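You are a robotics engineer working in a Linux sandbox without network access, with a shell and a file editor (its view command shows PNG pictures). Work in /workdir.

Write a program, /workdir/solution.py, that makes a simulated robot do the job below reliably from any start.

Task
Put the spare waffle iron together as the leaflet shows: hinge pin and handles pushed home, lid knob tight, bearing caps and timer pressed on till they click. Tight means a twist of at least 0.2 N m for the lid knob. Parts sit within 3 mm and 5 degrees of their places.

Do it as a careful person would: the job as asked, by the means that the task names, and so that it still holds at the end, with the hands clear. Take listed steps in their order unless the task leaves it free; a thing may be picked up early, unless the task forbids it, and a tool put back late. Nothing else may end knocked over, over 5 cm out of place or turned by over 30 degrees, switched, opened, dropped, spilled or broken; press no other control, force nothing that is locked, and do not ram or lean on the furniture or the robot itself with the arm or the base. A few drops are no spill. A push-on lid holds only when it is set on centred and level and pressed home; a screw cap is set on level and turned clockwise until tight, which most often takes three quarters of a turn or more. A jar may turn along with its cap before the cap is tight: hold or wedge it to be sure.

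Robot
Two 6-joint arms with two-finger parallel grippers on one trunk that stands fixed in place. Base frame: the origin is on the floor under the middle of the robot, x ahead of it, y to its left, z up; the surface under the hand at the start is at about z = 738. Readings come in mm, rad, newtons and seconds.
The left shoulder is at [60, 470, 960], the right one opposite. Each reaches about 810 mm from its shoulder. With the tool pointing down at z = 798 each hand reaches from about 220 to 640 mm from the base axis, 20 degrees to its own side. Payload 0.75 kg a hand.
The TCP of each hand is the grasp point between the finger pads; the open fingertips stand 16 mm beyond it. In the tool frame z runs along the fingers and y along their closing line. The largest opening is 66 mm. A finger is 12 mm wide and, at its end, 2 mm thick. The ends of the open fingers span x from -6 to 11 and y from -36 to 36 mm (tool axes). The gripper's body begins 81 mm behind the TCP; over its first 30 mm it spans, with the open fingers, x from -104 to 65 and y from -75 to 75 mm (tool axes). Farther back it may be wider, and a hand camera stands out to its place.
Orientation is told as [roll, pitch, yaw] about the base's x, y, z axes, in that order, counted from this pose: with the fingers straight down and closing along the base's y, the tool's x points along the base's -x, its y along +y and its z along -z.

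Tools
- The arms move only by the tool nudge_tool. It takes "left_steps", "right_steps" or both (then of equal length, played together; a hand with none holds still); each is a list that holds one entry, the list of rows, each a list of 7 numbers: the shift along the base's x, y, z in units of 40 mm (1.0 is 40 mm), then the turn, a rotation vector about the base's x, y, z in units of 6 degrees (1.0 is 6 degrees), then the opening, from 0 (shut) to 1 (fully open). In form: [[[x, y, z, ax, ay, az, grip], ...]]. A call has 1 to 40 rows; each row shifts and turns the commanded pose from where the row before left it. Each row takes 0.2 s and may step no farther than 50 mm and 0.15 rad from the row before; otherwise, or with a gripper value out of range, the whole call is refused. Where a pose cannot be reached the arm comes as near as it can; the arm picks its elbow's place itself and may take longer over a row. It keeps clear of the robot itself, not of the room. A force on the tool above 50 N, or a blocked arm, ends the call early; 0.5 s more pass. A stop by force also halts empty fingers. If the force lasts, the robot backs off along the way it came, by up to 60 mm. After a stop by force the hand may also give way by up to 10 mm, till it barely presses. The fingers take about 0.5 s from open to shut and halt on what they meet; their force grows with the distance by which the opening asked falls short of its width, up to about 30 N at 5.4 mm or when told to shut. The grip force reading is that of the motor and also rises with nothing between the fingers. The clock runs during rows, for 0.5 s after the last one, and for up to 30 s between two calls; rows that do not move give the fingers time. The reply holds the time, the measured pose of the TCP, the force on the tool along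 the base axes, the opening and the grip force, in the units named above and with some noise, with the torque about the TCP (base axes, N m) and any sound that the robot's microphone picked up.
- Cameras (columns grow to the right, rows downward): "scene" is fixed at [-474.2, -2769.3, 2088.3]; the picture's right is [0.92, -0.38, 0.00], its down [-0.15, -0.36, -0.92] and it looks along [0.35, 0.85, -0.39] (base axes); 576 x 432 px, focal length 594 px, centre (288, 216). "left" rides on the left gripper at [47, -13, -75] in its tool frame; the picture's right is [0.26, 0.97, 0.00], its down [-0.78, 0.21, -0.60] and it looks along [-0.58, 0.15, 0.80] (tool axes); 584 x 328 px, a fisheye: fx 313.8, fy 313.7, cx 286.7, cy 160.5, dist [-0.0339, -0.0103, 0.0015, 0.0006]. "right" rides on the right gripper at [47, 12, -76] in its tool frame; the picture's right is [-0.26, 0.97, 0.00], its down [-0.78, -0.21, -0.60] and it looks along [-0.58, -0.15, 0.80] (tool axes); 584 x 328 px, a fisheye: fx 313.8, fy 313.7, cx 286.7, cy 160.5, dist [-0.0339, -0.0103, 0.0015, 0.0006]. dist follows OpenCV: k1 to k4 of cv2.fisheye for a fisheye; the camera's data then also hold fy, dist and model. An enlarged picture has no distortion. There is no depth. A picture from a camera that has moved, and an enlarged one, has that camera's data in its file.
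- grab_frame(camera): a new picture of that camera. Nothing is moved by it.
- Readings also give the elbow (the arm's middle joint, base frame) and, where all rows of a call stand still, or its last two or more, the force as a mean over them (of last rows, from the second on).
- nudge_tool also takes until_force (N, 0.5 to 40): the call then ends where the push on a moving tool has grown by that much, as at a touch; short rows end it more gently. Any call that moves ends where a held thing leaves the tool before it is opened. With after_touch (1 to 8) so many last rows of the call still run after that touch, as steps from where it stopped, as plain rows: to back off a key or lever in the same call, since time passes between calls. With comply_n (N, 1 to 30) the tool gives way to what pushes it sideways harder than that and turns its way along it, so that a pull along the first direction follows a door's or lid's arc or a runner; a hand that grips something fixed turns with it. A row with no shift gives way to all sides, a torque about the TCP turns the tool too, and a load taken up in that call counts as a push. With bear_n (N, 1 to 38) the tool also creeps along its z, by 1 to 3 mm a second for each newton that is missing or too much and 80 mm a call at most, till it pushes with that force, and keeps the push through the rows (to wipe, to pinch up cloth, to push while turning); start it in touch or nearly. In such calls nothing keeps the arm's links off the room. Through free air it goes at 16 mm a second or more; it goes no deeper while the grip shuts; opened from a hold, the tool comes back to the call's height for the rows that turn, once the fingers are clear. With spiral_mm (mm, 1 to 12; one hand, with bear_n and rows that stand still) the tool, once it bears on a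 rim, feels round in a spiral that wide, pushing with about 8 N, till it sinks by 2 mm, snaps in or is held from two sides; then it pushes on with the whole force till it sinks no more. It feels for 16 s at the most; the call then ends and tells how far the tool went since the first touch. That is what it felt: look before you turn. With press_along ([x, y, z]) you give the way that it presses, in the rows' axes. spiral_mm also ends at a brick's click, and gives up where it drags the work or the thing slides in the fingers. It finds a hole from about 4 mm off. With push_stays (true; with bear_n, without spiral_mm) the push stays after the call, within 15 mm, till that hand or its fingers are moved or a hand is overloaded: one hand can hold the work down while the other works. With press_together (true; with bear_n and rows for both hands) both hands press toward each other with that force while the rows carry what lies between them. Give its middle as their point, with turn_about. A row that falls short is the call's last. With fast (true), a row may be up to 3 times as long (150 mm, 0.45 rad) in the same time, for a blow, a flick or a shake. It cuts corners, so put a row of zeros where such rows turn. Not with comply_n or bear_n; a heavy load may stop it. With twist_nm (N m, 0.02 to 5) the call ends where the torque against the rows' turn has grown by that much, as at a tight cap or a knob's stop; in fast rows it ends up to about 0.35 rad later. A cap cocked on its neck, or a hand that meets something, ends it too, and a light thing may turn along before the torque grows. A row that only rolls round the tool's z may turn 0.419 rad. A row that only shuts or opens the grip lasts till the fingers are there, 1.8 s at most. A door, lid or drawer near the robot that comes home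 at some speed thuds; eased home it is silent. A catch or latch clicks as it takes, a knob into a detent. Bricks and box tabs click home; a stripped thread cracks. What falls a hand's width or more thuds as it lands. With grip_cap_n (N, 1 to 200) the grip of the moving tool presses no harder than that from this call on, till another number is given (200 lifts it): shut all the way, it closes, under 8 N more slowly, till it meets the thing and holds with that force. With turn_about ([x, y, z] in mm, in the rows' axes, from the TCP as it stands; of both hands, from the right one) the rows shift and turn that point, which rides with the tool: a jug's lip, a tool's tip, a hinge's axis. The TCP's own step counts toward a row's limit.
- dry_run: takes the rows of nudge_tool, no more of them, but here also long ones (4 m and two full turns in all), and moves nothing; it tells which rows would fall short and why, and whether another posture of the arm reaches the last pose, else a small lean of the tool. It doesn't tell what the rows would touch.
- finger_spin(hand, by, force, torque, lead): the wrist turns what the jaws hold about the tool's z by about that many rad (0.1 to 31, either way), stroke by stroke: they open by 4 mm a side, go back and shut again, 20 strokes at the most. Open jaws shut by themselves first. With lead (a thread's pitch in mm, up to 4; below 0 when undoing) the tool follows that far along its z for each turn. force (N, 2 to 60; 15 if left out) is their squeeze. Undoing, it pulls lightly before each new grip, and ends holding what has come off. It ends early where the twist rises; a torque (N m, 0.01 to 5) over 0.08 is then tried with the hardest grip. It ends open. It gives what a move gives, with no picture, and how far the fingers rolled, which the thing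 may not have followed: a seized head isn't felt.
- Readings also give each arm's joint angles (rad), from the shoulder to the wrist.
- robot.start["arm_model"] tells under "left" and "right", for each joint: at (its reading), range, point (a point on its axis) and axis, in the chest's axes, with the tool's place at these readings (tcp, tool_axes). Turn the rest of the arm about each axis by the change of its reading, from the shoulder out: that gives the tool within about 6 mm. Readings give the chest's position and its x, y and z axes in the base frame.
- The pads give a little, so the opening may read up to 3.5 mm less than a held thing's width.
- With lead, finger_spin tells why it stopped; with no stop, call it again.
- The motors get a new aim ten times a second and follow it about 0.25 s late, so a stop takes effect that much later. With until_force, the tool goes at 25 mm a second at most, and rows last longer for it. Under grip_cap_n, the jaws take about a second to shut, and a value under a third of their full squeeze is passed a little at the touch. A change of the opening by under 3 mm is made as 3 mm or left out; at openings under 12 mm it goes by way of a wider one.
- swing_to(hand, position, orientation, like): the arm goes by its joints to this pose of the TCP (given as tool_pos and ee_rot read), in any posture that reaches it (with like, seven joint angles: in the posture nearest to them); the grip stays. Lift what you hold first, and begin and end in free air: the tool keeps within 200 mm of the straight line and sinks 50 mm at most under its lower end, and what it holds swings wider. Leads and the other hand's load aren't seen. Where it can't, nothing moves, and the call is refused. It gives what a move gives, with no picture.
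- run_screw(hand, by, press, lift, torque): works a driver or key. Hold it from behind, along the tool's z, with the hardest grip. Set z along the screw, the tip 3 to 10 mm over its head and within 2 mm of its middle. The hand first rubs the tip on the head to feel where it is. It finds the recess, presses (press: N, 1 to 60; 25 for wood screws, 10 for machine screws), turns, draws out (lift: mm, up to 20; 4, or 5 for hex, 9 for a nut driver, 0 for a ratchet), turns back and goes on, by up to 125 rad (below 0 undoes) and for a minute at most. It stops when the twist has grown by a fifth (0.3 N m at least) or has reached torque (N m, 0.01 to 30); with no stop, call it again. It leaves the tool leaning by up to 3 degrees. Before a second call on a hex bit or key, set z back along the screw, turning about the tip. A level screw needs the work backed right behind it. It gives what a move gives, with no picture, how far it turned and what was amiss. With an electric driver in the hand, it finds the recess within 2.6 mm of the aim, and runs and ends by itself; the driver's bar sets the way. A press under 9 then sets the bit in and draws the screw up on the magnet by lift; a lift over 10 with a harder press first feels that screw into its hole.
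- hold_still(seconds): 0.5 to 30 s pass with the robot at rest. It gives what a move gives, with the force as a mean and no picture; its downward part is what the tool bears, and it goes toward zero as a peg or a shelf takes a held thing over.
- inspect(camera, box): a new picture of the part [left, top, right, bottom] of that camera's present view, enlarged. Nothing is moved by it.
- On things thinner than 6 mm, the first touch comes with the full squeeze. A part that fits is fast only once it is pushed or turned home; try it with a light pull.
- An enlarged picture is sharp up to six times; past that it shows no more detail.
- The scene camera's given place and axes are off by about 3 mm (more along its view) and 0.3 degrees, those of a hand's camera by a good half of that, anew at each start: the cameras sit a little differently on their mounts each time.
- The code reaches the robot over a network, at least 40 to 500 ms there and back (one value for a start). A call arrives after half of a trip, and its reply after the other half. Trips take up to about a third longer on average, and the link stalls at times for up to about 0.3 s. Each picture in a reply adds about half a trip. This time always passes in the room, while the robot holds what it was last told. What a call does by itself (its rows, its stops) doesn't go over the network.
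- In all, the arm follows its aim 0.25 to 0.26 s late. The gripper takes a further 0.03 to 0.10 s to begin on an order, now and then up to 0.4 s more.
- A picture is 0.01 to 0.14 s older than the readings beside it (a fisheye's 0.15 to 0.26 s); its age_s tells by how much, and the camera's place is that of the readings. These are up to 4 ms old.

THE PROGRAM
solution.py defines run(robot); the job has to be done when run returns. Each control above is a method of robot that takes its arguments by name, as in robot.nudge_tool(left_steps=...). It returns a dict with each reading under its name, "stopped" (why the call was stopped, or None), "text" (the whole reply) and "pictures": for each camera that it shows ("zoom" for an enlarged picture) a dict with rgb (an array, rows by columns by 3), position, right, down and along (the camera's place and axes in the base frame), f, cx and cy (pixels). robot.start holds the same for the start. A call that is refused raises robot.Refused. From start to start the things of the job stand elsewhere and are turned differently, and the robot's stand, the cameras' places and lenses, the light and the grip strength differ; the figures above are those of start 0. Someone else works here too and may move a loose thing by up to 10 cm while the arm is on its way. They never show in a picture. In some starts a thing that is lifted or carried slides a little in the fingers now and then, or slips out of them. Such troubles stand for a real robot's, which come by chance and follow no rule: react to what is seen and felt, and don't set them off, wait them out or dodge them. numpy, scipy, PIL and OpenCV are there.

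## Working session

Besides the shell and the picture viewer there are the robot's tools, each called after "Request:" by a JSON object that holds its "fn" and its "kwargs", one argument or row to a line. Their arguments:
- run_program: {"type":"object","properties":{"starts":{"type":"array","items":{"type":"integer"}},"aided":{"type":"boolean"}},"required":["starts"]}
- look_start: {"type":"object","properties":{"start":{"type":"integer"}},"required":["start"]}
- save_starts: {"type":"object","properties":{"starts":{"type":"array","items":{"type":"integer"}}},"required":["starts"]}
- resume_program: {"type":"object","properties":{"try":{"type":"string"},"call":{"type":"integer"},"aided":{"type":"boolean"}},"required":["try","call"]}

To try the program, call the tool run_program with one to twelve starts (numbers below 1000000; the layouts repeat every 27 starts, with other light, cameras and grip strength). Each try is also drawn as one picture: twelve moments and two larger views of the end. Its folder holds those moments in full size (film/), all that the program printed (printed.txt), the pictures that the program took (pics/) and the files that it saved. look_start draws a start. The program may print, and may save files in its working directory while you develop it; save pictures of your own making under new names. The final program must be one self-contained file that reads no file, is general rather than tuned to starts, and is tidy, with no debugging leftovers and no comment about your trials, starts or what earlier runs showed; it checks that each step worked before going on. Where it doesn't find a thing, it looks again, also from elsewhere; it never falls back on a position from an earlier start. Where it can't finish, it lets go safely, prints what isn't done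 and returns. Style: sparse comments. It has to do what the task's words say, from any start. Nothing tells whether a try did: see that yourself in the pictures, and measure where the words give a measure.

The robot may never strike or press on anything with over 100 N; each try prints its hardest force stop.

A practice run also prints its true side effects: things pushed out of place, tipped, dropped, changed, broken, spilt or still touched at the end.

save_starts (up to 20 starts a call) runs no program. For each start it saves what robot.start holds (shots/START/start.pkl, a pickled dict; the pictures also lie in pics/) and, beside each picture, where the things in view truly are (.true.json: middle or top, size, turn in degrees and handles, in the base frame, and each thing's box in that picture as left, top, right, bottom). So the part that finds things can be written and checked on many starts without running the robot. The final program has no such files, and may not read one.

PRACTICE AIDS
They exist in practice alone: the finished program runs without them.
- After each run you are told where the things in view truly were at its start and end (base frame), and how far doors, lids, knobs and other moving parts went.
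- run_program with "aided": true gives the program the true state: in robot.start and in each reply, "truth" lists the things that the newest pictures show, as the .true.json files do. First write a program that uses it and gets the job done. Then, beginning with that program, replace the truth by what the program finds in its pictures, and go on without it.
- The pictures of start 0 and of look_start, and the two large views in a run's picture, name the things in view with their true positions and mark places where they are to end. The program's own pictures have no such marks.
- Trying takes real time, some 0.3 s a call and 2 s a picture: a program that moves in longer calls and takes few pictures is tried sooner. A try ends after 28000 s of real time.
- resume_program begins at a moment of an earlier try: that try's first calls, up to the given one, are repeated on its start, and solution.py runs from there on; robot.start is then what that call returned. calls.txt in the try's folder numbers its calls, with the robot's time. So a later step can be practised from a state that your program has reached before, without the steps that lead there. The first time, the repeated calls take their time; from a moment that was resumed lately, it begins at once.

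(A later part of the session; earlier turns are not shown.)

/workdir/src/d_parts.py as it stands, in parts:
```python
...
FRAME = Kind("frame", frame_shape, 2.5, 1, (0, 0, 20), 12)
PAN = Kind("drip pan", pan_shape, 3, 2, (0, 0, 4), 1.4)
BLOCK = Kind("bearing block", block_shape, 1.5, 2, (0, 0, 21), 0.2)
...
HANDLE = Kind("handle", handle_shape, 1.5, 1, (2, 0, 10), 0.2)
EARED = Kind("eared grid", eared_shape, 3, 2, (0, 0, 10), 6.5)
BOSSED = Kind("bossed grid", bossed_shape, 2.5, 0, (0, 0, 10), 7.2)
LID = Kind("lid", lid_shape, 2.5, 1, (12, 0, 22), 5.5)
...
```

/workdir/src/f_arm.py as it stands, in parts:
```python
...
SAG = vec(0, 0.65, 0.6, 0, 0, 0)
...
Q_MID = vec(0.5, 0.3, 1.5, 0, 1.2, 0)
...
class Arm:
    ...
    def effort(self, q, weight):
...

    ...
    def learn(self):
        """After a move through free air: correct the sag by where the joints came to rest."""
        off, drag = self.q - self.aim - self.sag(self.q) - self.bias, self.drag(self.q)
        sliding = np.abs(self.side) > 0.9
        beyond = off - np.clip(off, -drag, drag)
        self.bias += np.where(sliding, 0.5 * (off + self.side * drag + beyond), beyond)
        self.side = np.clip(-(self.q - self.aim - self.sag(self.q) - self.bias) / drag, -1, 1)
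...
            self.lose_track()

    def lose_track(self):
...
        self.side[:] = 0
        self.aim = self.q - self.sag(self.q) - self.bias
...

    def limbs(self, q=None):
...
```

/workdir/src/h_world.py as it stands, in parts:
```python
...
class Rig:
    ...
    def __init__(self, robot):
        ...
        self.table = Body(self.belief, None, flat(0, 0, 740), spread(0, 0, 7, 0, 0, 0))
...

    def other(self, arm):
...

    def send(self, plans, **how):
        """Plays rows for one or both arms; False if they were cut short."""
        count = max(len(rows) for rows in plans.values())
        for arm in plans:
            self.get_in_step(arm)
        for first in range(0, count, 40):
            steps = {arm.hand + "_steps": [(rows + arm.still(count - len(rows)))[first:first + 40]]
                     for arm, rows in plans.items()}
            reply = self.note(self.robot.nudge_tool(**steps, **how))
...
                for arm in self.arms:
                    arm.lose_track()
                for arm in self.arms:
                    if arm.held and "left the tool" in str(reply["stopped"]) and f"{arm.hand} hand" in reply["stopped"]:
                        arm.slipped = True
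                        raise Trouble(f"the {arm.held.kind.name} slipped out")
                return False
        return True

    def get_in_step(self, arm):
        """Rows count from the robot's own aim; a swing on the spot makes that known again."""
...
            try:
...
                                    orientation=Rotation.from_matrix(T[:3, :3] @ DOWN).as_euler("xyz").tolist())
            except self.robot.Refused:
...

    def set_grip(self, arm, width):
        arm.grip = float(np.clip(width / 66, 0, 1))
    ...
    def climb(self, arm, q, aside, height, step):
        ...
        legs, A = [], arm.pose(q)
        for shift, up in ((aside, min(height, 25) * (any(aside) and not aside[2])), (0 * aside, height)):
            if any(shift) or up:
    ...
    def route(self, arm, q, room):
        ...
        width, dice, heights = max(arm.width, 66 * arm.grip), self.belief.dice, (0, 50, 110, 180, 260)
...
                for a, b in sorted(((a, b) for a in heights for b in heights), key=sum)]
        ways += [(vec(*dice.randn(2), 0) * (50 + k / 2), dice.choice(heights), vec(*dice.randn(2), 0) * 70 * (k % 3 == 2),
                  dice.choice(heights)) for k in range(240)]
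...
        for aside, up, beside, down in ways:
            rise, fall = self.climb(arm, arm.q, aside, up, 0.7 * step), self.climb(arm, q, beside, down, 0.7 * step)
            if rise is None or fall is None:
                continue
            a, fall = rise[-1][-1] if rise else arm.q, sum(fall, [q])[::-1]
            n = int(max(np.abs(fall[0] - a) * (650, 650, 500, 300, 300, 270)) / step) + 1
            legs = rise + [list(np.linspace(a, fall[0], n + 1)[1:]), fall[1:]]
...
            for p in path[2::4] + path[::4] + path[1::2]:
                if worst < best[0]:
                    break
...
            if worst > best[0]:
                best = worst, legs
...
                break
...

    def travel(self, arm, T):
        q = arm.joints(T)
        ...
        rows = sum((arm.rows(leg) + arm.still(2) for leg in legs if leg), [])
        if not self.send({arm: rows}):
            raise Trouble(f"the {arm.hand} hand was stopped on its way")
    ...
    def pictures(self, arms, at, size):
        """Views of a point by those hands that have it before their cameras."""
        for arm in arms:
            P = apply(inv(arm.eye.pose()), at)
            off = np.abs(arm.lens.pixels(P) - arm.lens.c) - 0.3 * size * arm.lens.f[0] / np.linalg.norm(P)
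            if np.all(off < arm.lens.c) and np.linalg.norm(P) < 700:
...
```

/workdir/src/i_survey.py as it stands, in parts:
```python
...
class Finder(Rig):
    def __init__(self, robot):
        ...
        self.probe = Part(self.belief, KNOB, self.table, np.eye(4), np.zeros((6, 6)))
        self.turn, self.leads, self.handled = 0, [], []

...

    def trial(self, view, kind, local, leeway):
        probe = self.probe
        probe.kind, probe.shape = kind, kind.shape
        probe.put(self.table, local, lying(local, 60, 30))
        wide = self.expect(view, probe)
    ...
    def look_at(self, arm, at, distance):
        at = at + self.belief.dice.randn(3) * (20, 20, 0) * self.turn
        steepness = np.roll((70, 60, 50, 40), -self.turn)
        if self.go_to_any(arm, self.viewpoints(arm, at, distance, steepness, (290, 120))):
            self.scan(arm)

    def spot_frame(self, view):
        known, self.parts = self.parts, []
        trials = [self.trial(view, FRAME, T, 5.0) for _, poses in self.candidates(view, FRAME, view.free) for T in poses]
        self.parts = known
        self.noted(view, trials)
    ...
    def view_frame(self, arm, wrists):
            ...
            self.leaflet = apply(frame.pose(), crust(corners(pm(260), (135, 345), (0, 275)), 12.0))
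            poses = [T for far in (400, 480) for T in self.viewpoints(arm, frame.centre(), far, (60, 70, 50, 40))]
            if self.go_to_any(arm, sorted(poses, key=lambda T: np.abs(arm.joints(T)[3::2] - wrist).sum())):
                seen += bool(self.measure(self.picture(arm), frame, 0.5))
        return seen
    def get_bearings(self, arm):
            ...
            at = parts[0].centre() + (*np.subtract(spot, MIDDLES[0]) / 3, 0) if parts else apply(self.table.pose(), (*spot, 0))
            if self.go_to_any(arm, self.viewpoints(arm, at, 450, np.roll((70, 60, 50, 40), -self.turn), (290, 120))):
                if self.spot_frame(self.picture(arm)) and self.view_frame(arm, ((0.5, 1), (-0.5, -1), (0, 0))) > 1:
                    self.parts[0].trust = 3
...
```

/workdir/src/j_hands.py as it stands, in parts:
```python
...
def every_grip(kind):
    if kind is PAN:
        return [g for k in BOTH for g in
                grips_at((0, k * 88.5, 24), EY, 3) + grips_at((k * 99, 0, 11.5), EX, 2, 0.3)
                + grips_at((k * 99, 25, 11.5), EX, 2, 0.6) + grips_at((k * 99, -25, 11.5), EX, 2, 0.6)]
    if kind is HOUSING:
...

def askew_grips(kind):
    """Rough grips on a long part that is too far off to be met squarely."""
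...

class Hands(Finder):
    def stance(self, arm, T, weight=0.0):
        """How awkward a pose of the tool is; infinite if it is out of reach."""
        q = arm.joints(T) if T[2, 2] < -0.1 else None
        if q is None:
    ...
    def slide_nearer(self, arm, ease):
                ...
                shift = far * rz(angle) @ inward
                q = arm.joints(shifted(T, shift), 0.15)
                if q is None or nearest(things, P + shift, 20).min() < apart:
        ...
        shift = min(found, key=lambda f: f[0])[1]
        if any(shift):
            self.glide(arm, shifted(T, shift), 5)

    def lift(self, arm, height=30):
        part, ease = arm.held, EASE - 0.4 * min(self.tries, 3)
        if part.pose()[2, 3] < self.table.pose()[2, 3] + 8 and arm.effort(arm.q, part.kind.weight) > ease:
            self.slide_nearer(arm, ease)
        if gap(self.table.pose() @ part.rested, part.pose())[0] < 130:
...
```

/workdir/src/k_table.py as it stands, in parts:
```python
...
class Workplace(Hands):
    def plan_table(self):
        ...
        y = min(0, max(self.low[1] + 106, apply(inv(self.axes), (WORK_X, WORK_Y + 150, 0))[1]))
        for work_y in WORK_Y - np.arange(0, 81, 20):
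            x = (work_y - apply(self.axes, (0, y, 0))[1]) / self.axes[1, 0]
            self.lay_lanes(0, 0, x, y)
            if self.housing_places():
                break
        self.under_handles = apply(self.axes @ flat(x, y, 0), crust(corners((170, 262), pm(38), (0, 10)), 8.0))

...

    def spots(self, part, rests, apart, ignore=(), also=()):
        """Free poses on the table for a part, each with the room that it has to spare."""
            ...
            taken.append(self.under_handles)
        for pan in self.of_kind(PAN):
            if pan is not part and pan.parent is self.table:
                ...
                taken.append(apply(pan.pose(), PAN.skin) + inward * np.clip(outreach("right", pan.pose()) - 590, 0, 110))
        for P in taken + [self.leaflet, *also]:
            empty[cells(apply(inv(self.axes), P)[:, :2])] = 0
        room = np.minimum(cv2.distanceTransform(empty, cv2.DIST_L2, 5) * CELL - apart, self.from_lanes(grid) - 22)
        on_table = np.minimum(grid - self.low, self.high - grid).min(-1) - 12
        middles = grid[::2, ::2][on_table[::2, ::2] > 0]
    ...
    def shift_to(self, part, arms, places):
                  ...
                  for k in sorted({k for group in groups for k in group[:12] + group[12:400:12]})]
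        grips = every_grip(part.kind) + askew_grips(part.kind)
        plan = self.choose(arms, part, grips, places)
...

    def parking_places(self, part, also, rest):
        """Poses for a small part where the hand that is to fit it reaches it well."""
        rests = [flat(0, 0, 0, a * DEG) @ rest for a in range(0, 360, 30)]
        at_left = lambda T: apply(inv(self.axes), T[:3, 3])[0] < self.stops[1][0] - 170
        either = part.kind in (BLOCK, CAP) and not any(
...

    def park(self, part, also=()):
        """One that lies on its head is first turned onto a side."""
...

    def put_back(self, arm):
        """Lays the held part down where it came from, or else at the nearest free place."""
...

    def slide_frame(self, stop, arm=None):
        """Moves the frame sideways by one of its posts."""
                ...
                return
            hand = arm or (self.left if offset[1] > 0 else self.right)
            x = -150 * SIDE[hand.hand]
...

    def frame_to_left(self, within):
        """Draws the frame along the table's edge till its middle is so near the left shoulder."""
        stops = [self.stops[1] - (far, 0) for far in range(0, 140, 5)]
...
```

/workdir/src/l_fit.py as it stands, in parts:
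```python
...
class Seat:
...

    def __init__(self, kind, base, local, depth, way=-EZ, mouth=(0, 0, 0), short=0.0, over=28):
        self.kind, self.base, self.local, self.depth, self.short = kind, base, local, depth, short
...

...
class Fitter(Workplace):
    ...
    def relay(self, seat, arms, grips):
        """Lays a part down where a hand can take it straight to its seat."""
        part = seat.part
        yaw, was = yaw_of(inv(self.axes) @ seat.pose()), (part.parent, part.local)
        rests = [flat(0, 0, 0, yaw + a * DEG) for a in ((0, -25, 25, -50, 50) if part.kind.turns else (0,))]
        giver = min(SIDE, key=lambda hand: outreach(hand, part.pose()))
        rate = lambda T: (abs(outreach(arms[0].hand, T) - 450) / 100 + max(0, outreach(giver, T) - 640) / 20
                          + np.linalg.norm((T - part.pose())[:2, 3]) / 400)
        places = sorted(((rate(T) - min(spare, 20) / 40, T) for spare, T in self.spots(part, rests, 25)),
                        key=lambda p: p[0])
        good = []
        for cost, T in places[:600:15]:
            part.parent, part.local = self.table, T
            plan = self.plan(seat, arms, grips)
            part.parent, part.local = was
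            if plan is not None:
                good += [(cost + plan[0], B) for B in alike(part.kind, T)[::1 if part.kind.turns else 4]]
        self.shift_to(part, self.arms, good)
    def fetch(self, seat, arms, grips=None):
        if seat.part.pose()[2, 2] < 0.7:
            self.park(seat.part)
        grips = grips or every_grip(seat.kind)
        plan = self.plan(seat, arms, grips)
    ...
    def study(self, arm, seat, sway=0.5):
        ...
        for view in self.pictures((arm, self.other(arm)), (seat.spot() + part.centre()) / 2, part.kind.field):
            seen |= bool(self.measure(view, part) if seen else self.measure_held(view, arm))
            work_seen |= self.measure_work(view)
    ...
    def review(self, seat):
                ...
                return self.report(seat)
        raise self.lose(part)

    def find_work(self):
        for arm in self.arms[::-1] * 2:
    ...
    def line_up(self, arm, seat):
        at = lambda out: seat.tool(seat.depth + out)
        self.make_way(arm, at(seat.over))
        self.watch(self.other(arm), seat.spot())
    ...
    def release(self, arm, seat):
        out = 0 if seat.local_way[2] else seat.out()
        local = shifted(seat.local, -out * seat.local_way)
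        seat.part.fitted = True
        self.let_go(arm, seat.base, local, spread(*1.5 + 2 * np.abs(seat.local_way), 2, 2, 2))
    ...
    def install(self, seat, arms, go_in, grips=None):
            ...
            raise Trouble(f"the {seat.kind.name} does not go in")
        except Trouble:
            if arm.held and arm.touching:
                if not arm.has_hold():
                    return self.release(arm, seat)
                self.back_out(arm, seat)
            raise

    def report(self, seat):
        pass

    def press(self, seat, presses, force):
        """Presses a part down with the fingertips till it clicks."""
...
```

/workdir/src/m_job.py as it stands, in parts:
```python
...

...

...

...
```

```bash
cd /workdir && cat > tmp/p.py <<'E'
from sub import *
import re
sub('f_arm.py', "EASE, STRAIN, STRENGTH = 10.0, 10.5, 11.0", "EASE, STRAIN, STRENGTH = 10.0, 10.3, 10.6")
sub('f_arm.py', '''        """The torque on the shoulder with a weight in the hand."""
        return weight_torques(self.hand, q)[1] + torques(self.hand, q, -EZ * weight)[1]''',
'''        """How hard it is for the shoulder to raise a weight; it holds and lowers more than it raises."""
        return weight_torques(self.hand, q)[1] + 0.6 * torques(self.hand, q, -EZ * weight)[1]''')
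sub('f_arm.py', '''        self.bias += np.where(sliding, 0.5 * (off + self.side * drag + beyond), beyond)
        self.side = np.clip(-(self.q - self.aim - self.sag(self.q) - self.bias) / drag, -1, 1)
''', '''        self.bias += np.where(sliding, 0.5 * (off + self.side * drag + beyond), beyond)
        self.side = np.clip(-(self.q - self.aim - self.sag(self.q) - self.bias) / drag, -1, 1)
        if np.abs(self.bias).max() > 2 * DEG:
            self.bias[:] = 0
            self.lose_track()
''')
sub('f_arm.py', '''        self.command, self.in_step = forward(self.hand, self.aim), False
''', '''        self.command = self.astray = forward(self.hand, self.aim)
''')
sub('f_arm.py', '''"""After a stop or a seeking move the robot's own aim lies about where the arm is."""''',
 '''"""After a stop the robot's own aim is not known; it is to be set to where the arm is."""''')
sub('d_parts.py', '(0, 0, 4), 2.3)', '(0, 0, 4), 1.4)')
sub('d_parts.py', '3, 2, (0, 0, 10), 3.2)', '3, 2, (0, 0, 10), 6.5)')
sub('d_parts.py', '2.5, 0, (0, 0, 10), 2.5)', '2.5, 0, (0, 0, 10), 7.2)')
between('h_world.py', '    def send(self, plans, **how):', '    def set_grip(', '''    def send(self, plans, **how):
        """Plays rows for one or both arms; False if they were cut short."""
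        count = max(len(rows) for rows in plans.values())
        for arm in plans:
            self.get_in_step(arm)
        for first in range(0, count, 40):
            steps = {arm.hand + "_steps": [(rows + arm.still(count - len(rows)))[first:first + 40]]
                     for arm, rows in plans.items()}
            reply = self.note(self.robot.nudge_tool(**steps, **how))
            if reply["stopped"] or any("out of reach" in key for key in reply):
                for arm in self.arms:
                    arm.lose_track()
                for arm in self.arms:
                    if arm.held and "left the tool" in str(reply["stopped"]) and f"{arm.hand} hand" in reply["stopped"]:
                        arm.slipped = True
                        raise Trouble(f"the {arm.held.kind.name} slipped out")
                return False
        return True

    def get_in_step(self, arm):
        """Rows count from the robot's own aim; a swing on the spot makes that known again."""
        T, arm.astray = arm.astray, None
        if T is not None:
            try:
                self.robot.swing_to(hand=arm.hand, position=T[:3, 3].tolist(), like=np.insert(arm.q, 2, 0).tolist(),
                                    orientation=Rotation.from_matrix(T[:3, :3] @ DOWN).as_euler("xyz").tolist())
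            except self.robot.Refused:
                arm.astray = arm.command

''')
for f in ('h_world.py', 'j_hands.py', 'l_pair.py', 'm_job.py'):
    s = open('src/' + f).read()
    s = s.replace('''        for arm in arms:
            self.get_in_step(arm)
        if not self.send''', '        if not self.send')
    s = re.sub(r'(?<!for arm in plans:\n)^ +self\.get_in_step\(arm\)\n', '', s, flags=re.M)
    open('src/' + f, 'w').write(s)
sub('h_world.py', "min(height, 25) * any(aside)), (0", "min(height, 25) * (any(aside) and not aside[2])), (0")
between('h_world.py', "        ends = [(arm.pose(e)", "    def travel(", '''        ends = [(arm.pose(e)[:3, 3], min(room.clearance(e, width, load), 26) - 2) for e in (arm.q, q)]
        ways = [(-back * arm.pose()[:3, 2], a, 0 * EZ, b) for back in (0, 35)
                for a, b in sorted(((a, b) for a in heights for b in heights), key=sum)]
        ways += [(vec(*dice.randn(2), 0) * (50 + k / 2), dice.choice(heights), vec(*dice.randn(2), 0) * 70 * (k % 3 == 2),
                  dice.choice(heights)) for k in range(240)]
        best = (-99, None)
        for aside, up, beside, down in ways:
            rise, fall = self.climb(arm, arm.q, aside, up, 0.7 * step), self.climb(arm, q, beside, down, 0.7 * step)
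            if rise is None or fall is None:
                continue
            a, fall = rise[-1][-1] if rise else arm.q, sum(fall, [q])[::-1]
            n = int(max(np.abs(fall[0] - a) * (650, 650, 500, 300, 300, 270)) / step) + 1
            legs = rise + [list(np.linspace(a, fall[0], n + 1)[1:]), fall[1:]]
            path = sum(legs, [])
            worst = min([0] + [4 * (STRENGTH - arm.effort(p, arm.borne))
                               for before, p in zip([arm.q] + path, path) if arm.borne and p[1] < before[1]])
            for p in path[2::4] + path[::4] + path[1::2]:
                if worst < best[0]:
                    break
                need = min([26] + [c + 0.18 * np.linalg.norm(arm.pose(p)[:3, 3] - at) for at, c in ends])
                worst = min(worst, (room.clearance(p, width, load) - need) / (2 + 0.45 * max(need, 0)))
            if worst > best[0]:
                best = worst, legs
            if best[0] > -0.25 * any(aside) - 0.01:
                break
        return best[1] if best[0] > -1 - 0.3 * self.tries else None

''')
sub('h_world.py', "        self.parts, self.lost, self.leaflet, self.clicks, self.pops = [], [], np.zeros((1, 3)), 0, 0\n",
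 "        self.parts, self.lost, self.leaflet = [], [], np.zeros((1, 3))\n        self.clicks = self.pops = self.tries = 0\n")
sub('j_hands.py', "class Hands(Finder):\n    tries = 0\n\n", "class Hands(Finder):\n")
sub('l_fit.py', "mouth=(0, 0, 0), short=0.0):", "mouth=(0, 0, 0), short=0.0, over=28):")
sub('l_fit.py', "self.local_way, self.mouth, self.part = way, vec(*mouth), None", "self.local_way, self.mouth, self.over, self.part = way, vec(*mouth), over, None")
sub('l_fit.py', "at(28)", "at(seat.over)", 0)
sub('m_job.py', "mouth=seat.mouth, short=19)", "mouth=seat.mouth, short=19, over=55)")
E
PYTHONPATH=. python tmp/p.py; grep -n "get_in_step\|in_step" src/*.py
```

```text
src/dev_kin.py:11:    def get_in_step(self, arm): pass
src/h_world.py:98:            self.get_in_step(arm)
src/h_world.py:113:    def get_in_step(self, arm):
```

```bash
cd /workdir && cat > tmp/p.py <<'E'
from sub import *
sub('h_world.py', '''                self.robot.swing_to(hand=arm.hand, position=T[:3, 3].tolist(), like=np.insert(arm.q, 2, 0).tolist(),
                                    orientation=Rotation.from_matrix(T[:3, :3] @ DOWN).as_euler("xyz").tolist())
''', '''                self.note(self.robot.swing_to(
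                    hand=arm.hand, position=T[:3, 3].tolist(), like=np.insert(arm.q, 2, 0).tolist(),
                    orientation=Rotation.from_matrix(T[:3, :3] @ DOWN).as_euler("xyz").tolist()))
''')
sub('f_arm.py', '''        off, drag = self.q - self.aim - self.sag(self.q) - self.bias, self.drag(self.q)
''', '''        if self.side[1] < 0 and self.effort(self.q, self.borne) > STRENGTH:
            return
        off, drag = self.q - self.aim - self.sag(self.q) - self.bias, self.drag(self.q)
''')
sub('j_hands.py', "grips_at((0, k * 88.5, 24), EY, 3) + grips_at((k * 99, 0, 11.5), EX, 2, 0.3)\n                + grips_at((k * 99, 25, 11.5), EX, 2, 0.6) + grips_at((k * 99, -25, 11.5), EX, 2, 0.6)]",
 "grips_at((0, k * 88.5, 20), EY, 3, sway=3)] + [\n            g for k in BOTH for y in (0, 25, -25) for g in grips_at((k * 99, y, 11.5), EX, 2, 0.3 + abs(y) / 80, sway=3)]")
sub('j_hands.py', "return [g for k in BOTH for g in\n                grips_at((0, k * 88.5", "return [g for k in BOTH for g in grips_at((0, k * 88.5")
between('j_hands.py', "def askew_grips(kind):", "class Hands", '''def table_grips(kind):
    """Grips to shift a part by: a block clings less to pads on its sides, and a far long part can be met askew."""
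    if kind is BLOCK:
        return grips_at((0, 0, 27), EY, 38, 1.2, 180) + grips_at((0, 0, 23), EX, 24, lean=180)
    point, closing, width = ((0, 0, 11), EY, 24) if kind is HANDLE else ((0, -30, 11), EX, 20)
    return every_grip(kind) + [
        g for slant in (-35, -20, 20, 35) if kind in (HANDLE, PIN)
        for g in grips_at(point, closing, width, 0.5 + abs(slant) / 40, play=21, slant=slant * DEG, sway=4)]


''')
sub('k_table.py', "every_grip(part.kind) + askew_grips(part.kind)", "table_grips(part.kind)")
sub('j_hands.py', '''        if any(shift):
            self.glide(arm, shifted(T, shift), 5)
''', '''        if any(shift):
            self.glide(arm, shifted(T, shift), 5)
        if np.linalg.norm(shift) > 25 and arm.effort(arm.q, weight) > STRENGTH:
            local, name = self.laid_like(arm.held, arm.held.rested), arm.held.kind.name
            self.let_go(arm, self.table, local, lying(local, 3, 3))
            raise Trouble(f"the {name} needs a new grip")
''')
sub('m_job.py', '''        ear = apply(held, PAD)
''', '''        ear = apply(held, PAD)
        arm.borne /= 2
''')
E
PYTHONPATH=. python tmp/p.py; sed -n 40,50p src/j_hands.py; cat > tmp/k21.py <<'E'
exec(open('/workdir/tmp/k0.py').read())
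w = world(0); arm = w.left; zt = w.table.local[2,3]
out = unit(vec(312,-575,0))
def tool(r, z, lean):
    g = Grip(26*EZ, np.cross(EZ,out), np.sin(lean*DEG)*out - np.cos(lean*DEG)*EZ, 22, 0)
    return pose(shoulder('left')*(1,1,0) + r*out + (zt+z)*EZ) @ g.T
for z in (0, 60, 129, 175, 209):
  print('z', z)
  for lean in (10, 20, 30, 40, 50):
    row = []
    for r in (440, 480, 520, 560, 600, 640, 665, 685, 710):
        q = arm.joints(tool(r, z, lean))
        row.append('    --    ' if q is None else '%4.1f/%.2f ' % (arm.effort(q, 7.2), q[2]))
    print('  lean', lean, ''.join(row))
E
python tmp/k21.py
```

```text
            for g in grips_at(point, closing, opening, lean=lean)]


def around(step):
    return [vec(np.cos(a), np.sin(a), 0) for a in np.arange(0, 360, step) * DEG]


def every_grip(kind):
    if kind is PAN:
        return [g for k in BOTH for g in grips_at((0, k * 88.5, 20), EY, 3, sway=3)] + [
            g for k in BOTH for y in (0, 25, -25) for g in grips_at((k * 99, y, 11.5), EX, 2, 0.3 + abs(y) / 80, sway=3)]
z 0
  lean 10  8.9/1.87  9.8/1.68 10.7/1.47 11.5/1.23 12.4/0.92     --        --        --        --    
  lean 20  8.5/2.02  9.3/1.85 10.2/1.66 11.0/1.45 11.9/1.20 12.7/0.88     --        --        --    
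  lean 30     --        --        --    10.6/1.62 11.5/1.41 12.3/1.15 12.8/0.95 13.3/0.75     --    
  lean 40     --        --        --        --        --    12.0/1.34 12.5/1.18 12.9/1.03 13.4/0.80 
  lean 50     --        --        --        --        --        --        --        --        --    
z 60
  lean 10  8.7/1.84  9.6/1.65 10.5/1.45 11.4/1.20 12.3/0.88     --        --        --        --    
  lean 20  8.2/2.00  9.1/1.83 10.0/1.64 10.9/1.43 11.8/1.18 12.7/0.84 13.2/0.49     --        --    
  lean 30     --     8.7/1.98  9.5/1.80 10.4/1.61 11.3/1.40 12.2/1.14 12.8/0.94 13.2/0.72     --    
  lean 40     --        --        --        --    10.9/1.57 11.8/1.35 12.4/1.18 12.8/1.03 13.3/0.80 
  lean 50     --        --        --        --        --        --        --        --    13.0/1.05 
z 129
  lean 10  8.4/1.76  9.4/1.57 10.3/1.36 11.3/1.10 12.2/0.74     --        --        --        --    
  lean 20  7.9/1.93  8.8/1.75  9.8/1.56 10.7/1.35 11.6/1.09 12.6/0.71     --        --        --    
  lean 30  7.4/2.08  8.4/1.92  9.3/1.74 10.2/1.55 11.1/1.33 12.1/1.06 12.7/0.84 13.2/0.59     --    
  lean 40     --        --     8.9/1.90  9.8/1.72 10.7/1.52 11.6/1.30 12.2/1.13 12.7/0.97 13.3/0.71 
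  lean 50     --        --        --        --        --        --    11.9/1.33 12.3/1.20 12.9/1.01 
z 175
  lean 10  8.3/1.68  9.3/1.49 10.2/1.27 11.2/1.00 12.2/0.56     --        --        --        --    
  lean 20  7.7/1.85  8.7/1.68  9.7/1.49 10.6/1.26 11.6/0.98 12.6/0.52     --        --        --    
  lean 30  7.2/2.01  8.2/1.85  9.1/1.67 10.1/1.48 11.1/1.25 12.0/0.97 12.7/0.71     --        --    
  lean 40  6.8/2.15  7.8/2.00  8.7/1.84  9.7/1.66 10.6/1.46 11.6/1.23 12.2/1.05 12.6/0.88 13.3/0.58 
  lean 50     --        --        --        --    10.3/1.63 11.2/1.42 11.8/1.28 12.2/1.14 12.8/0.95 
z 209
  lean 10  8.2/1.60  9.2/1.41 10.2/1.18 11.2/0.89     --        --        --        --        --    
  lean 20  7.6/1.78  8.6/1.60  9.6/1.41 10.6/1.18 11.6/0.88     --        --        --        --    
  lean 30  7.1/1.94  8.1/1.78  9.1/1.61 10.0/1.41 11.0/1.17 12.0/0.86 12.7/0.56     --        --    
  lean 40  6.6/2.09  7.6/1.94  8.6/1.78  9.6/1.60 10.5/1.40 11.5/1.16 12.1/0.97 12.6/0.78 13.3/0.36 
  lean 50     --        --     8.3/1.93  9.2/1.77 10.2/1.58 11.1/1.37 11.7/1.22 12.2/1.08 12.8/0.87 
```

```bash
cd /workdir && cat > tmp/p.py <<'E'
from sub import *
sub('j_hands.py', "        if np.linalg.norm(shift) > 25 and arm.effort(arm.q, weight) > STRENGTH:\n", "        if arm.effort(arm.q, weight) > STRENGTH + 0.05 * self.tries:\n")
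sub('j_hands.py', 'f"the {name} needs a new grip"', 'f"the {name} is too far out to be lifted"')
# survey
sub('i_survey.py', '''            poses = [T for far in (400, 480) for T in self.viewpoints(arm, frame.centre(), far, (60, 70, 50, 40))]
            if self.go_to_any(arm, sorted(poses, key=lambda T: np.abs(arm.joints(T)[3::2] - wrist).sum())):
''', '''            rated = [(np.abs(arm.joints(T)[3::2] - wrist).sum() + max(0, far - 480) / 60, T) for far in (400, 480, 560, 640)
                     for T in self.viewpoints(arm, frame.centre(), far, (60, 70, 50, 40))]
            if self.go_to_any(arm, [T for _, T in sorted(rated, key=lambda r: r[0])]):
''')
sub('i_survey.py', '''        trials = [self.trial(view, FRAME, T, 5.0) for _, poses in self.candidates(view, FRAME, view.free) for T in poses]
''', '''        trials = [self.trial(view, FRAME, T @ flat(0, 0, 0, np.pi * (T[0, 1] < 0)), 5.0)
                  for _, poses in self.candidates(view, FRAME, view.free) for T in poses]
''')
sub('i_survey.py', '''            if self.go_to_any(arm, self.viewpoints(arm, at, 450, np.roll((70, 60, 50, 40), -self.turn), (290, 120))):
''', '''            steepness = np.roll((70, 60, 50, 40), -self.turn)
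            if self.go_to_any(arm, [T for far in (450, 540) for T in self.viewpoints(arm, at, far, steepness, (290, 120))]):
''')
sub('i_survey.py', '''    def trial(self, view, kind, local, leeway):
''', '''    def anywhere(self, kind, local):
        """How little is known of a part's pose at first; a large one that was dropped may lean on something."""
        return lying(local, 60, 30) + spread(0, 0, 8, 5, 5, 0) * (kind in LARGE and kind in self.dropped)

    def trial(self, view, kind, local, leeway):
''')
sub('i_survey.py', "self.table, local, lying(local, 60, 30))", "self.table, local, self.anywhere(kind, local))", 0)
sub('i_survey.py', "self.turn, self.leads, self.handled = 0, [], []", "self.turn, self.leads, self.handled, self.dropped = 0, [], [], []")
sub('m_job.py', '''                self.lose(part)
            if arm.held is None and''', '''                self.lose(part)
                self.dropped.append(part.kind)
            if arm.held is None and''')
sub('l_pair.py', '''            if end is None:
                self.lose(part)
''', '''            if end is None:
                self.lose(part)
                self.dropped.append(part.kind)
''')
# table
between('k_table.py', "        for pan in self.of_kind(PAN):", "        for P in taken +", '''        taken += [self.way_in(p) for p in self.of_kind(PAN) if p is not part and p.parent is self.table]
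''')
sub('k_table.py', '''    def spots(self''', '''    def way_in(self, part):
        """The ground over which a far part is drawn before it can be lifted."""
        hand = min(SIDE, key=lambda hand: outreach(hand, part.pose()))
        far = np.clip(outreach(hand, part.pose()) - 630 + 16 * part.kind.weight, 0, 190)
        shift = far * unit((shoulder(hand) - part.centre()) * (1, 1, 0))
        return np.vstack([apply(part.pose(), part.kind.coarse) + k * shift for k in (0.5, 1)])

    def spots(self''')
sub('k_table.py', '''        room = np.minimum(cv2.distanceTransform(empty, cv2.DIST_L2, 5) * CELL - apart, self.from_lanes(grid) - 22)
''', '''        room = cv2.distanceTransform(empty, cv2.DIST_L2, 5) * CELL - apart
        if part.pose()[2, 2] > 0.7:
            room = np.minimum(room, self.from_lanes(grid) - 22)
''')
between('k_table.py', "    def park(self", "    def put_back(", '''    def as_if(self, part, local, plan):
        """What plan() would give if a part lay elsewhere on the table."""
        was, (part.parent, part.local) = (part.parent, part.local), (self.table, local)
        try:
            return plan()
        finally:
            part.parent, part.local = was

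    def roomy_places(self, part, rest, count):
        spots = self.spots(part, [flat(0, 0, 0, a * DEG) @ rest for a in range(0, 360, 30)], 24)
        rated = [(self.belief.dice.rand() - min(spare, 50) / 100, T) for spare, T in spots[::3]
                 if 380 < min(outreach(hand, T) for hand in SIDE) < 660]
        return [T for _, T in sorted(rated, key=lambda r: r[0])[:count]]

    def stand_up(self, part):
        """Takes a toppled part leaning one way and sets it down leaning the other, after a shift to where that can be."""
        for _ in range(4):
            if part.pose()[2, 2] > 0.7:
                return
            lies = pose(part.local[2, 3] * EZ, part.local[:3, :3])
            rest = UPRIGHT if lies[2, 2] > -0.5 else toppled(part.kind)[0]
            grips, places = every_grip(part.kind), [(0, self.table.pose() @ T) for T in self.roomy_places(part, rest, 90)]
            turning = lambda: self.choose(self.arms, part, [g for g in grips if -0.8 < (part.pose() @ g.T)[2, 2] < -0.6], places)
            plan = turning()
            if plan is None:
                good = (T for T in self.roomy_places(part, lies, 60) if self.as_if(part, T, turning))
                shifts = (self.choose(self.arms, part, grips, [(0, self.table.pose() @ T)]) for T in good)
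                plan = next((plan for plan in shifts if plan), None)
            if plan is None:
                break
            self.take(plan[1], part, plan[2])
            self.set_down(plan[1], inv(self.table.pose()) @ plan[3])
        if part.pose()[2, 2] < 0.7:
            raise Trouble(f"no way to stand the {part.kind.name} up")

    def park(self, part, also=()):
        self.stand_up(part)
        self.shift_to(part, self.arms, self.parking_places(part, also))

''')
sub('k_table.py', "def parking_places(self, part, also, rest):", "def parking_places(self, part, also):")
sub('k_table.py', '''        rests = [flat(0, 0, 0, a * DEG) @ rest for a in range(0, 360, 30)]
        at_left''', '''        rests = [flat(0, 0, 0, a * DEG) for a in range(0, 360, 30)]
        at_left''')
sub('k_table.py', '''        for work_y in WORK_Y - np.arange(0, 81, 20):
            x = (work_y - apply(self.axes, (0, y, 0))[1]) / self.axes[1, 0]
            self.lay_lanes(0, 0, x, y)
            if self.housing_places():
                break
''', '''        along = lambda work_y: (work_y - apply(self.axes, (0, y, 0))[1]) / self.axes[1, 0]
        first = next((v for v in range(WORK_Y, 0, 10) if outreach("left", self.axes @ flat(along(v), y, 0)) < 685), 0)
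        for x in along(np.arange(first, WORK_Y - 81, -15)):
            self.lay_lanes(0, 0, x, y)
            if self.housing_places():
                break
''')
# fitting
sub('l_fit.py', "        yaw, was = yaw_of(inv(self.axes) @ seat.pose()), (part.parent, part.local)\n", "        yaw = yaw_of(inv(self.axes) @ seat.pose())\n")
sub('l_fit.py', '''            part.parent, part.local = self.table, T
            plan = self.plan(seat, arms, grips)
            part.parent, part.local = was
            if plan is not None:
''', '''            if plan := self.as_if(part, T, lambda: self.plan(seat, arms, grips)):
''')
sub('l_fit.py', '''        if seat.part.pose()[2, 2] < 0.7:
            self.park(seat.part)
''', '''        self.stand_up(seat.part)
''')
sub('l_fit.py', "self.measure(view, part) if seen else self.measure_held(view, arm))", "self.measure(view, part) if seen and part.kind in SMALL else self.measure_held(view, arm))")
between('l_fit.py', "        except Trouble:\n            if arm.held and arm.touching:", "    def report(", '''        except Trouble:
            if arm.held and arm.touching and arm.has_hold():
                self.back_out(arm, seat)
            raise

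    def sits(self, seat, *limits):
        """Whether a part is within some limits of its seat; a near miss is measured again from other places."""
        for arm in sorted(self.arms, key=lambda arm: outreach(arm.hand, seat.pose())):
            if not seat.holds(*limits) and seat.holds(*(limit + 3 for limit in limits)) and self.look_over(arm, seat.part):
                seat.part.loosen(spread(1, 1, 1, 0.8, 0.8, 0.8))
                self.review(seat)
        return seat.holds(*limits)

''')
sub('l_fit.py', '''        local = shifted(seat.local, -out * seat.local_way)
''', '''        aside = seat.aside() @ seat.base.pose()[:3, :3] * (arm.touching is None)
        local = shifted(seat.local, aside - out * seat.local_way)
''')
sub('m_job.py', "        if not seat.holds(*limits):\n", "        if not self.sits(seat, *limits):\n")
sub('m_job.py', "        if not seat.holds(1.8, 4, 45):\n", "        if not self.sits(seat, 1.8, 4, 45):\n")
sub('m_job.py', '''        step(seat)

    def recheck''', '''        part = seat.part
        if self.tries and part.kind in (PAN, BOSSED, LID) and part.parent is self.table:
            self.clear_spot(self.way_in(part))
        try:
            step(seat)
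        except Trouble:
            arm = part.parent
            if arm in self.arms and not arm.has_hold() and np.linalg.norm((seat.pose() - part.pose())[:2, 3]) < (
                    25 if seat.local_way[2] else seat.depth - 10):
                self.release(arm, seat)
            raise

    def recheck''')
sub('m_job.py', "self.do_step(step, seat), 5)", "self.do_step(step, seat), 6)")
between('m_job.py', "    def fit_bossed(", "        x, y = apply(inv(self.housing.pose())", '''    def reach_across(self, arm, seat):
        """The arm cannot raise the grid so far out: it lifts it near the shoulder, then goes only outward and down."""
        part, bearing = seat.part, lambda v: np.arctan2(v[1], v[0])
        grips = [Grip(26 * EZ, k * u, rot(u * lean * DEG) @ -EZ, 22, abs(lean - 30) / 12, play=10)
                 for u in around(15) for k in BOTH for lean in (20, 30, 40, 50) if lean != 30 or self.tries % 3 != 2]
        self.rest(self.other(arm))
        self.take(arm, part, self.handiest([arm], part, grips)[1])
        outward = unit((seat.pose()[:3, 3] - shoulder(arm.hand)) * (1, 1, 0))
        seat.local = seat.local @ flat(0, 0, 0, bearing(outward) - bearing(seat.tool()[:3, 2]))

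        def at(short, out, tip):
            edge = seat.pose(6)[:3, 3] - 87 * outward
            return pose(edge + out * EZ - short * outward, rot(tip * np.cross(outward, EZ))) @ shifted(seat.tool(), -edge)

        down = lambda tip: shifted(at(2, 0, tip), apply(at(2, 0, 0), PAD) - apply(at(2, 0, tip), PAD))
        bent = lambda T: arm.joints(T) is not None and arm.joints(T)[2] > 0.8
        tip = next((a for a in np.arange(0, 27, 2) * DEG if bent(at(14, 45, a)) and bent(down(a))), None)
        near = next((T for T in (at(short, 65, 0) for short in range(14, 300, 10))
                     if bent(T) and arm.effort(arm.joints(T), arm.borne) < EASE - 0.3), None)
        if tip is None or near is None:
            raise Trouble(f"the {arm.hand} hand does not reach")
        self.travel(arm, near)
        self.glide(arm, at(14, 45, tip), 12)
        arm.touching = seat.base
        try:
            self.watch(self.other(arm), seat.spot())
            self.study(arm, seat, 1.0)
        finally:
            self.glide(arm, at(4, 8, tip), 4)
            self.advance(arm, lambda: at(3, 0, tip), -EZ, 3.0, step=3.0)
            self.advance(arm, lambda: down(tip), unit((down(tip) - at(2, 9, tip))[:3, 3]), 6.0, 2.0, step=3.0)
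            self.release(arm, seat)

    def nudge(self, arm, seat, within):
        """Slides a part that lies loose on its seat to the middle of it."""
        part = seat.part
        _, grip = self.handiest([arm], part, every_grip(part.kind))
        self.reach_for(arm, part, grip)
        self.grasp(arm, part, grip)
        part.fitted, arm.borne, arm.borne_at = False, part.kind.weight, PAD
        try:
            self.watch(self.other(arm), seat.spot())
            self.true_up(arm, seat, within)
        finally:
            self.release(arm, seat)

    def fit_bossed(self, seat):
        if seat.part.parent is self.table and seat.part.centre()[1] > 0:
            self.reach_across(self.left, seat)
        else:
            self.lay_on(seat, [self.right], 1.0)
        for within in (1.0, 1.6):
            if not seat.holds(1.8, within, 2.5):
                self.nudge(self.right, seat, 0.9)
        self.insist(seat, 1.8, 2.5, 2.5)

    def fit_lid(self, seat):
        """The lid goes over the grid's stud first, then its knuckle is swayed in between the lugs."""
''')
between('k_table.py', "\n    def frame_to_left(", None, "")
sub('k_table.py', "def slide_frame(self, stop, arm=None):", "def slide_frame(self, stop):")
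sub('k_table.py', "hand = arm or (self.left if offset[1] > 0 else self.right)", "hand = self.left if offset[1] > 0 else self.right")
E
PYTHONPATH=. python tmp/p.py && ./mk.sh src/dev_log.py exp14.py && tail -5 src/k_table.py && time ./kin2.sh "[0,4]" "[1,5]"
```

```text
3620 solution.py
        for _ in range(3):
            if self.frame_offset(self.stops[0]) @ self.axes[:3, 1] < -15:
                self.pull_frame()
        self.slide_frame(self.stops[1])
        self.lanes = []
 mv hou   both housi [382. 279.] -115 1.3 (-116, 10, 32, 10.3) (232, 10, 3, 10.5)   both eared [373. 177.] -44 2.9 (-64, 40, 17, 10.6) (0, 30, 6, 10.5)0 15 ok calls 742 pics 217 cpu 89 [ 388.22 -134.31]
 mv hou   both housi [428. 296.] -121 1.0 (-116, 20, 32, 10.0) (232, 20, 14, 10.7)   both eared [428. 166.] -50 3.1 (-64, 40, 18, 10.6) (0, 30, 6, 10.9)4 15 ok calls 699 pics 211 cpu 76 [ 424.02 -110.  ]
 mv hou   both housi [382. 291.] -116 1.0 (-116, 20, 32, 9.7) (232, 20, 14, 10.2)   both eared [383. 161.] -45 2.8 (-64, 30, 17, 10.9) (0, 30, 6, 10.3)   drag handle 55.0
1 15 ok calls 735 pics 218 cpu 74 [ 403.71 -120.  ]
 mv hou   trouble drip pan the drip pan is too far out to be lifted
   trouble drip pan the drip pan is too far out to be lifted
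   trouble drip pan the drip pan is too far out to be lifted
   trouble drip pan the drip pan is too far out to be lifted
   trouble drip pan the drip pan is too far out to be lifted
   trouble drip pan the drip pan is too far out to be lifted
5 15 drip pan: the drip pan is too far out to be lifted calls 257 pics 60 cpu 19 [442.79 -90.  ]
5 attempt do_step do_step fit_pan lay_on install fetch take take lift slide_nearer attempt do_step do_step fit_pan lay_on install fetch take take lift slide_nearer attempt do_step do_step fit_pan lay_on install fetch take take lift slide_nearer attempt do_step do_step fit_pan lay_on install fetch take take lift slide_nearer attempt do_step do_step fit_pan lay_on install fetch take take lift slide_nearer attempt do_step do_step fit_pan lay_on install fetch take take lift slide_nearer assemble attempt do_step do_step fit_pan lay_on install fetch take take lift slide_nearer |      put r 710 tilt 40 effort 11.0
real	2m46.086s
user	4m17.626s
sys	0m0.937s
```

```bash
cd /workdir && cat tmp/k20.py | head -30; cat > tmp/k22.py <<'E'
exec(open('/workdir/tmp/k0.py').read())
s=open('/workdir/kin.py').read(); exec(s[s.index('def draw'):s.index('ims=[]')])
w = world(int(sys.argv[1]))
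for arm in w.arms: w.rest(arm)
w.plan_table(); a = draw(w, .5); w.attempt(w.prepare, 3)
cv2.imwrite('/workdir/tmp/a.png', np.vstack([a, draw(w, .5)]))
E
rm -f tmp/a.png; python tmp/k22.py 5
```

```text
exec(open('/workdir/tmp/k0.py').read())
exec(open('/workdir/kin.py').read().split('def draw')[1].split('ims=[]')[0].join(['def draw','']))
ims=[]
for s in range(27):
    w=world(s); w.plan_table()
    b=w.of_kind(BOSSED)[0].pose(); e=w.of_kind(EARED)[0].pose(); F=w.axes@flat(*w.stops[1],0); p=w.of_kind(PAN)[0].pose(); l=w.lid.pose()
    print(s,'bossed',b[:2,3].round(),'rl %.0f'%outreach('left',b),'eared',e[:2,3].round(),'frame',F[:2,3].round(),'%.0f'%(yaw_of(F)/DEG),'rl %.0f rr %.0f'%(outreach('left',F),outreach('right',F)),'pan',p[:2,3].round(),'%.0f'%outreach('right',p),'lid',l[:2,3].round(),'%.0f'%(yaw_of(l)/DEG))
    if s in (1,5,6,17,19,9):
        im=draw(w,0.4); cv2.putText(im,str(s),(5,15),0,0.5,(0,0,0)); ims.append(im)
cv2.imwrite('/workdir/tmp/a.png',np.vstack([np.hstack(ims[i:i+2]) for i in range(0,6,2)]))
 mv hou
```

View /workdir/tmp/a.png

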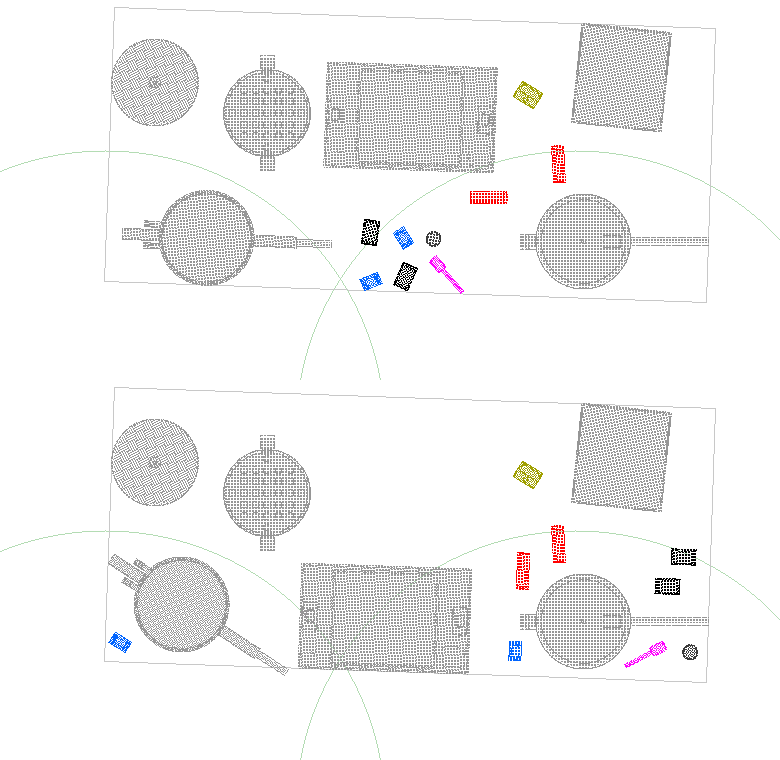

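```bash
cd /workdir && grep -v "^  File\|^    \S\|Traceback\|^    *\^" runs/tmp/b/out.txt | sed -n '/START 5/,$p' | sed -n '/step drip/,$p' | head -20; cat > tmp/k23.py <<'E'
exec(open('/workdir/tmp/k0.py').read())
w = world(5)
for arm in w.arms: w.rest(arm)
w.plan_table(); w.attempt(w.prepare, 3)
w.frame.fitted = True; seat = w.steps()[0][1]; seat.part = pan = w.of_kind(PAN)[0]
w.clear_spot(w.way_in(pan))
_, arm, grip, place = w.plan(seat, [w.right], every_grip(PAN))
w.reach_for(arm, pan, grip); w.grasp(arm, pan, grip)
T = arm.pose(); print(show(T), arm.q)
for d in range(0, 120, 10):
    B = shifted(T, -d*EX); q = arm.joints(B, 0.15)
    H = apply(B, hand_points(arm.width)); L = apply(B, w.load_of(arm))
    print(d, None if q is None else (q.round(2), round(arm.effort(q, 1.4), 2)), [(p.kind.name, round(min(99, nearest(cKDTree(apply(p.pose(), p.kind.skin)), H, 30).min())), round(min(99, nearest(cKDTree(apply(p.pose(), p.kind.skin)), L, 30).min()))) for p in w.parts if p is not pan and nearest(cKDTree(apply(p.pose(), p.kind.skin)), np.vstack([H, L]), 30).min() < 30])
E
python tmp/k23.py
```

```text
 step drip pan
  take drip pan right r 711 tilt 40 slant 0
     put r 710 tilt 40 effort 11.0
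TROUBLE the drip pan is too far out to be lifted
                         ~~~~~~~~~~~~^^^^^^^^^^^^
                                                               ~~~~~~~~~~~~~~~^^^^^^^^^^^^
Trouble: the drip pan is too far out to be lifted
 step drip pan
  take handle right r 546 tilt 0 slant 0
     put r 515 tilt 0 effort 8.8
  take drip pan right r 711 tilt 40 slant 0
     put r 710 tilt 40 effort 11.0
TROUBLE the drip pan is too far out to be lifted
                         ~~~~~~~~~~~~^^^^^^^^^^^^
                                                               ~~~~~~~~~~~~~~~^^^^^^^^^^^^
Trouble: the drip pan is too far out to be lifted
 step drip pan
  take drip pan right r 711 tilt 40 slant 0
     put r 710 tilt 40 effort 11.0
TROUBLE the drip pan is too far out to be lifted
 mv hou(770.1 -474.6 775.6 | 180.0 40.0 174.0) [ 0.02  1.16  0.75 -0.15  0.55  0.22]
0 None []
10 None []
20 (array([ 0.02,  1.06,  0.95, -0.18,  0.45,  0.26]), np.float64(10.68)) []
30 (array([ 0.02,  1.01,  1.04, -0.2 ,  0.4 ,  0.28]), np.float64(10.5)) []
40 (array([ 0.02,  0.98,  1.11, -0.22,  0.36,  0.3 ]), np.float64(10.33)) []
50 (array([ 0.02,  0.94,  1.19, -0.24,  0.33,  0.33]), np.float64(10.16)) []
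60 None [('bearing cap', 99, 25)]
70 None [('bearing cap', 99, 21)]
80 None [('bearing cap', 99, 20)]
90 None [('bearing cap', 99, 20)]
100 None [('bearing cap', 99, 19)]
110 None [('lid', 99, 30), ('bearing cap', 99, 18), ('bearing cap', 99, 23)]
```

```bash
cd /workdir && cat > tmp/p.py <<'E'
from sub import *
sub('j_hands.py', "q = arm.joints(shifted(T, shift), 0.15)", "q = arm.joints(shifted(T, shift), min(0.15, far / 300))")
E
PYTHONPATH=. python tmp/p.py && ./mk.sh src/dev_log.py exp14.py && (nohup ./kin2.sh "[2,6,8,10,12,14,16,18,20,22,24,26]" "[5,3,7,9,11,13,15,17,19,21,23,25]" > tmp/kin_all.txt 2>&1 &) ; sleep 560; cat tmp/kin_a.txt tmp/kin_b.txt | cut -c1-260
```

```text
3620 solution.py
 mv hou   both housi [405. 284.] -122 0.9 (-116, 10, 32, 10.2) (232, 20, 12, 10.3)   both eared [353. 184.] -36 2.7 (-64, 30, 17, 10.8) (0, 30, 6, 10.4)2 15 ok calls 704 pics 209 cpu 79 [ 369.38 -130.  ]
 mv hou   both housi [414. 284.] -123 1.0 (-116, 20, 32, 10.1) (232, 20, 14, 10.4)   both eared [409. 145.] -52 2.8 (-64, 40, 18, 10.7) (0, 30, 6, 10.4)   drag handle 40.0
6 15 ok calls 707 pics 208 cpu 72 [ 395.08 -131.9 ]
 mv lid mv hou   both housi [445. 268.] -133 1.0 (-116, 20, 32, 9.8) (232, 20, 14, 10.6)   both eared [384. 143.] -55 3.0 (-64, 30, 18, 10.8) (0, 30, 5, 10.3)   trouble bossed grid the bossed grid is too far out to be lifted
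8 15 ok calls 714 pics 211 cpu 87 [ 366.41 -130.  ]
 mv hou   both housi [419. 260.] -126 0.8 (-116, 10, 32, 10.2) (232, 10, 11, 10.5)   both eared [373. 148.] -48 2.9 (-64, 30, 17, 10.8) (0, 30, 5, 10.1)10 15 ok calls 695 pics 206 cpu 91 [ 388.2  -124.16]
 mv hou   both housi [394. 279.] -119 1.0 (-116, 20, 32, 9.7) (232, 20, 14, 10.1)   both eared [367. 198.] -33 2.8 (-53, 40, 17, 10.7) (0, 30, 6, 10.7)12 15 ok calls 681 pics 207 cpu 85 [ 384.06 -130.  ]
 mv hou   both housi [425. 281.] -128 0.9 (-116, 10, 32, 10.2) (232, 20, 14, 10.5)   both eared [373. 186.] -42 2.9 (-64, 40, 17, 10.4) (0, 30, 6, 10.7)14 15 ok calls 719 pics 213 cpu 77 [ 353.58 -130.  ]
 mv hou   both housi [471. 317.] -123 1.3 (-116, 20, 32, 10.1) (232, 30, 13, 10.9)   both eared [456. 187.] -52 4.0 (-72, 30, 17, 10.8) (0, 30, 7, 11.4)   trouble bossed grid the bossed grid is too far out to be lifted
5 15 ok calls 726 pics 214 cpu 76 [442.79 -90.  ]
 mv hou   both housi [404. 285.] -121 0.9 (-116, 20, 32, 9.8) (232, 20, 14, 10.3)   both eared [404. 155.] -50 2.8 (-64, 40, 18, 10.5) (0, 30, 6, 10.5)3 15 ok calls 685 pics 206 cpu 79 [ 399.87 -120.  ]
 mv lid mv hou   both housi [417. 310.] -126 1.4 (-116, 10, 32, 10.2) (232, 20, 13, 10.9)   both eared [373. 148.] -48 2.8 (-64, 30, 18, 10.8) (0, 30, 6, 10.1)7 15 ok calls 724 pics 214 cpu 85 [ 378.42 -130.  ]
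 mv lid mv hou mv hou   both housi [416. 272.] -126 0.9 (-116, 10, 32, 10.2) (232, 20, 12, 10.3)   both eared [368. 186.] -40 2.9 (-64, 30, 17, 10.8) (0, 30, 6, 10.6)9 15 ok calls 737 pics 218 cpu 72 [ 358.88 -130.  ]
 mv lid mv hou mv hou   both housi [404. 286.] -121 0.9 (-116, 10, 32, 10.2) (232, 20, 9, 10.3)   both eared [397. 146.] -57 3.0 (-64, 40, 18, 10.3) (0, 30, 6, 10.5)11 15 ok calls 734 pics 218 cpu 90 [ 353.58 -130.  ]
 mv lid mv hou mv hou   both housi [347. 289.] -109 0.7 (-116, 10, 32, 10.2) (232, 10, 12, 10.4)   both eared [376. 181.] -45 2.9 (-64, 30, 16, 10.8) (0, 30, 6, 10.7)13 15 ok calls 745 pics 222 cpu 90 [ 385.12 -130.  ]
```

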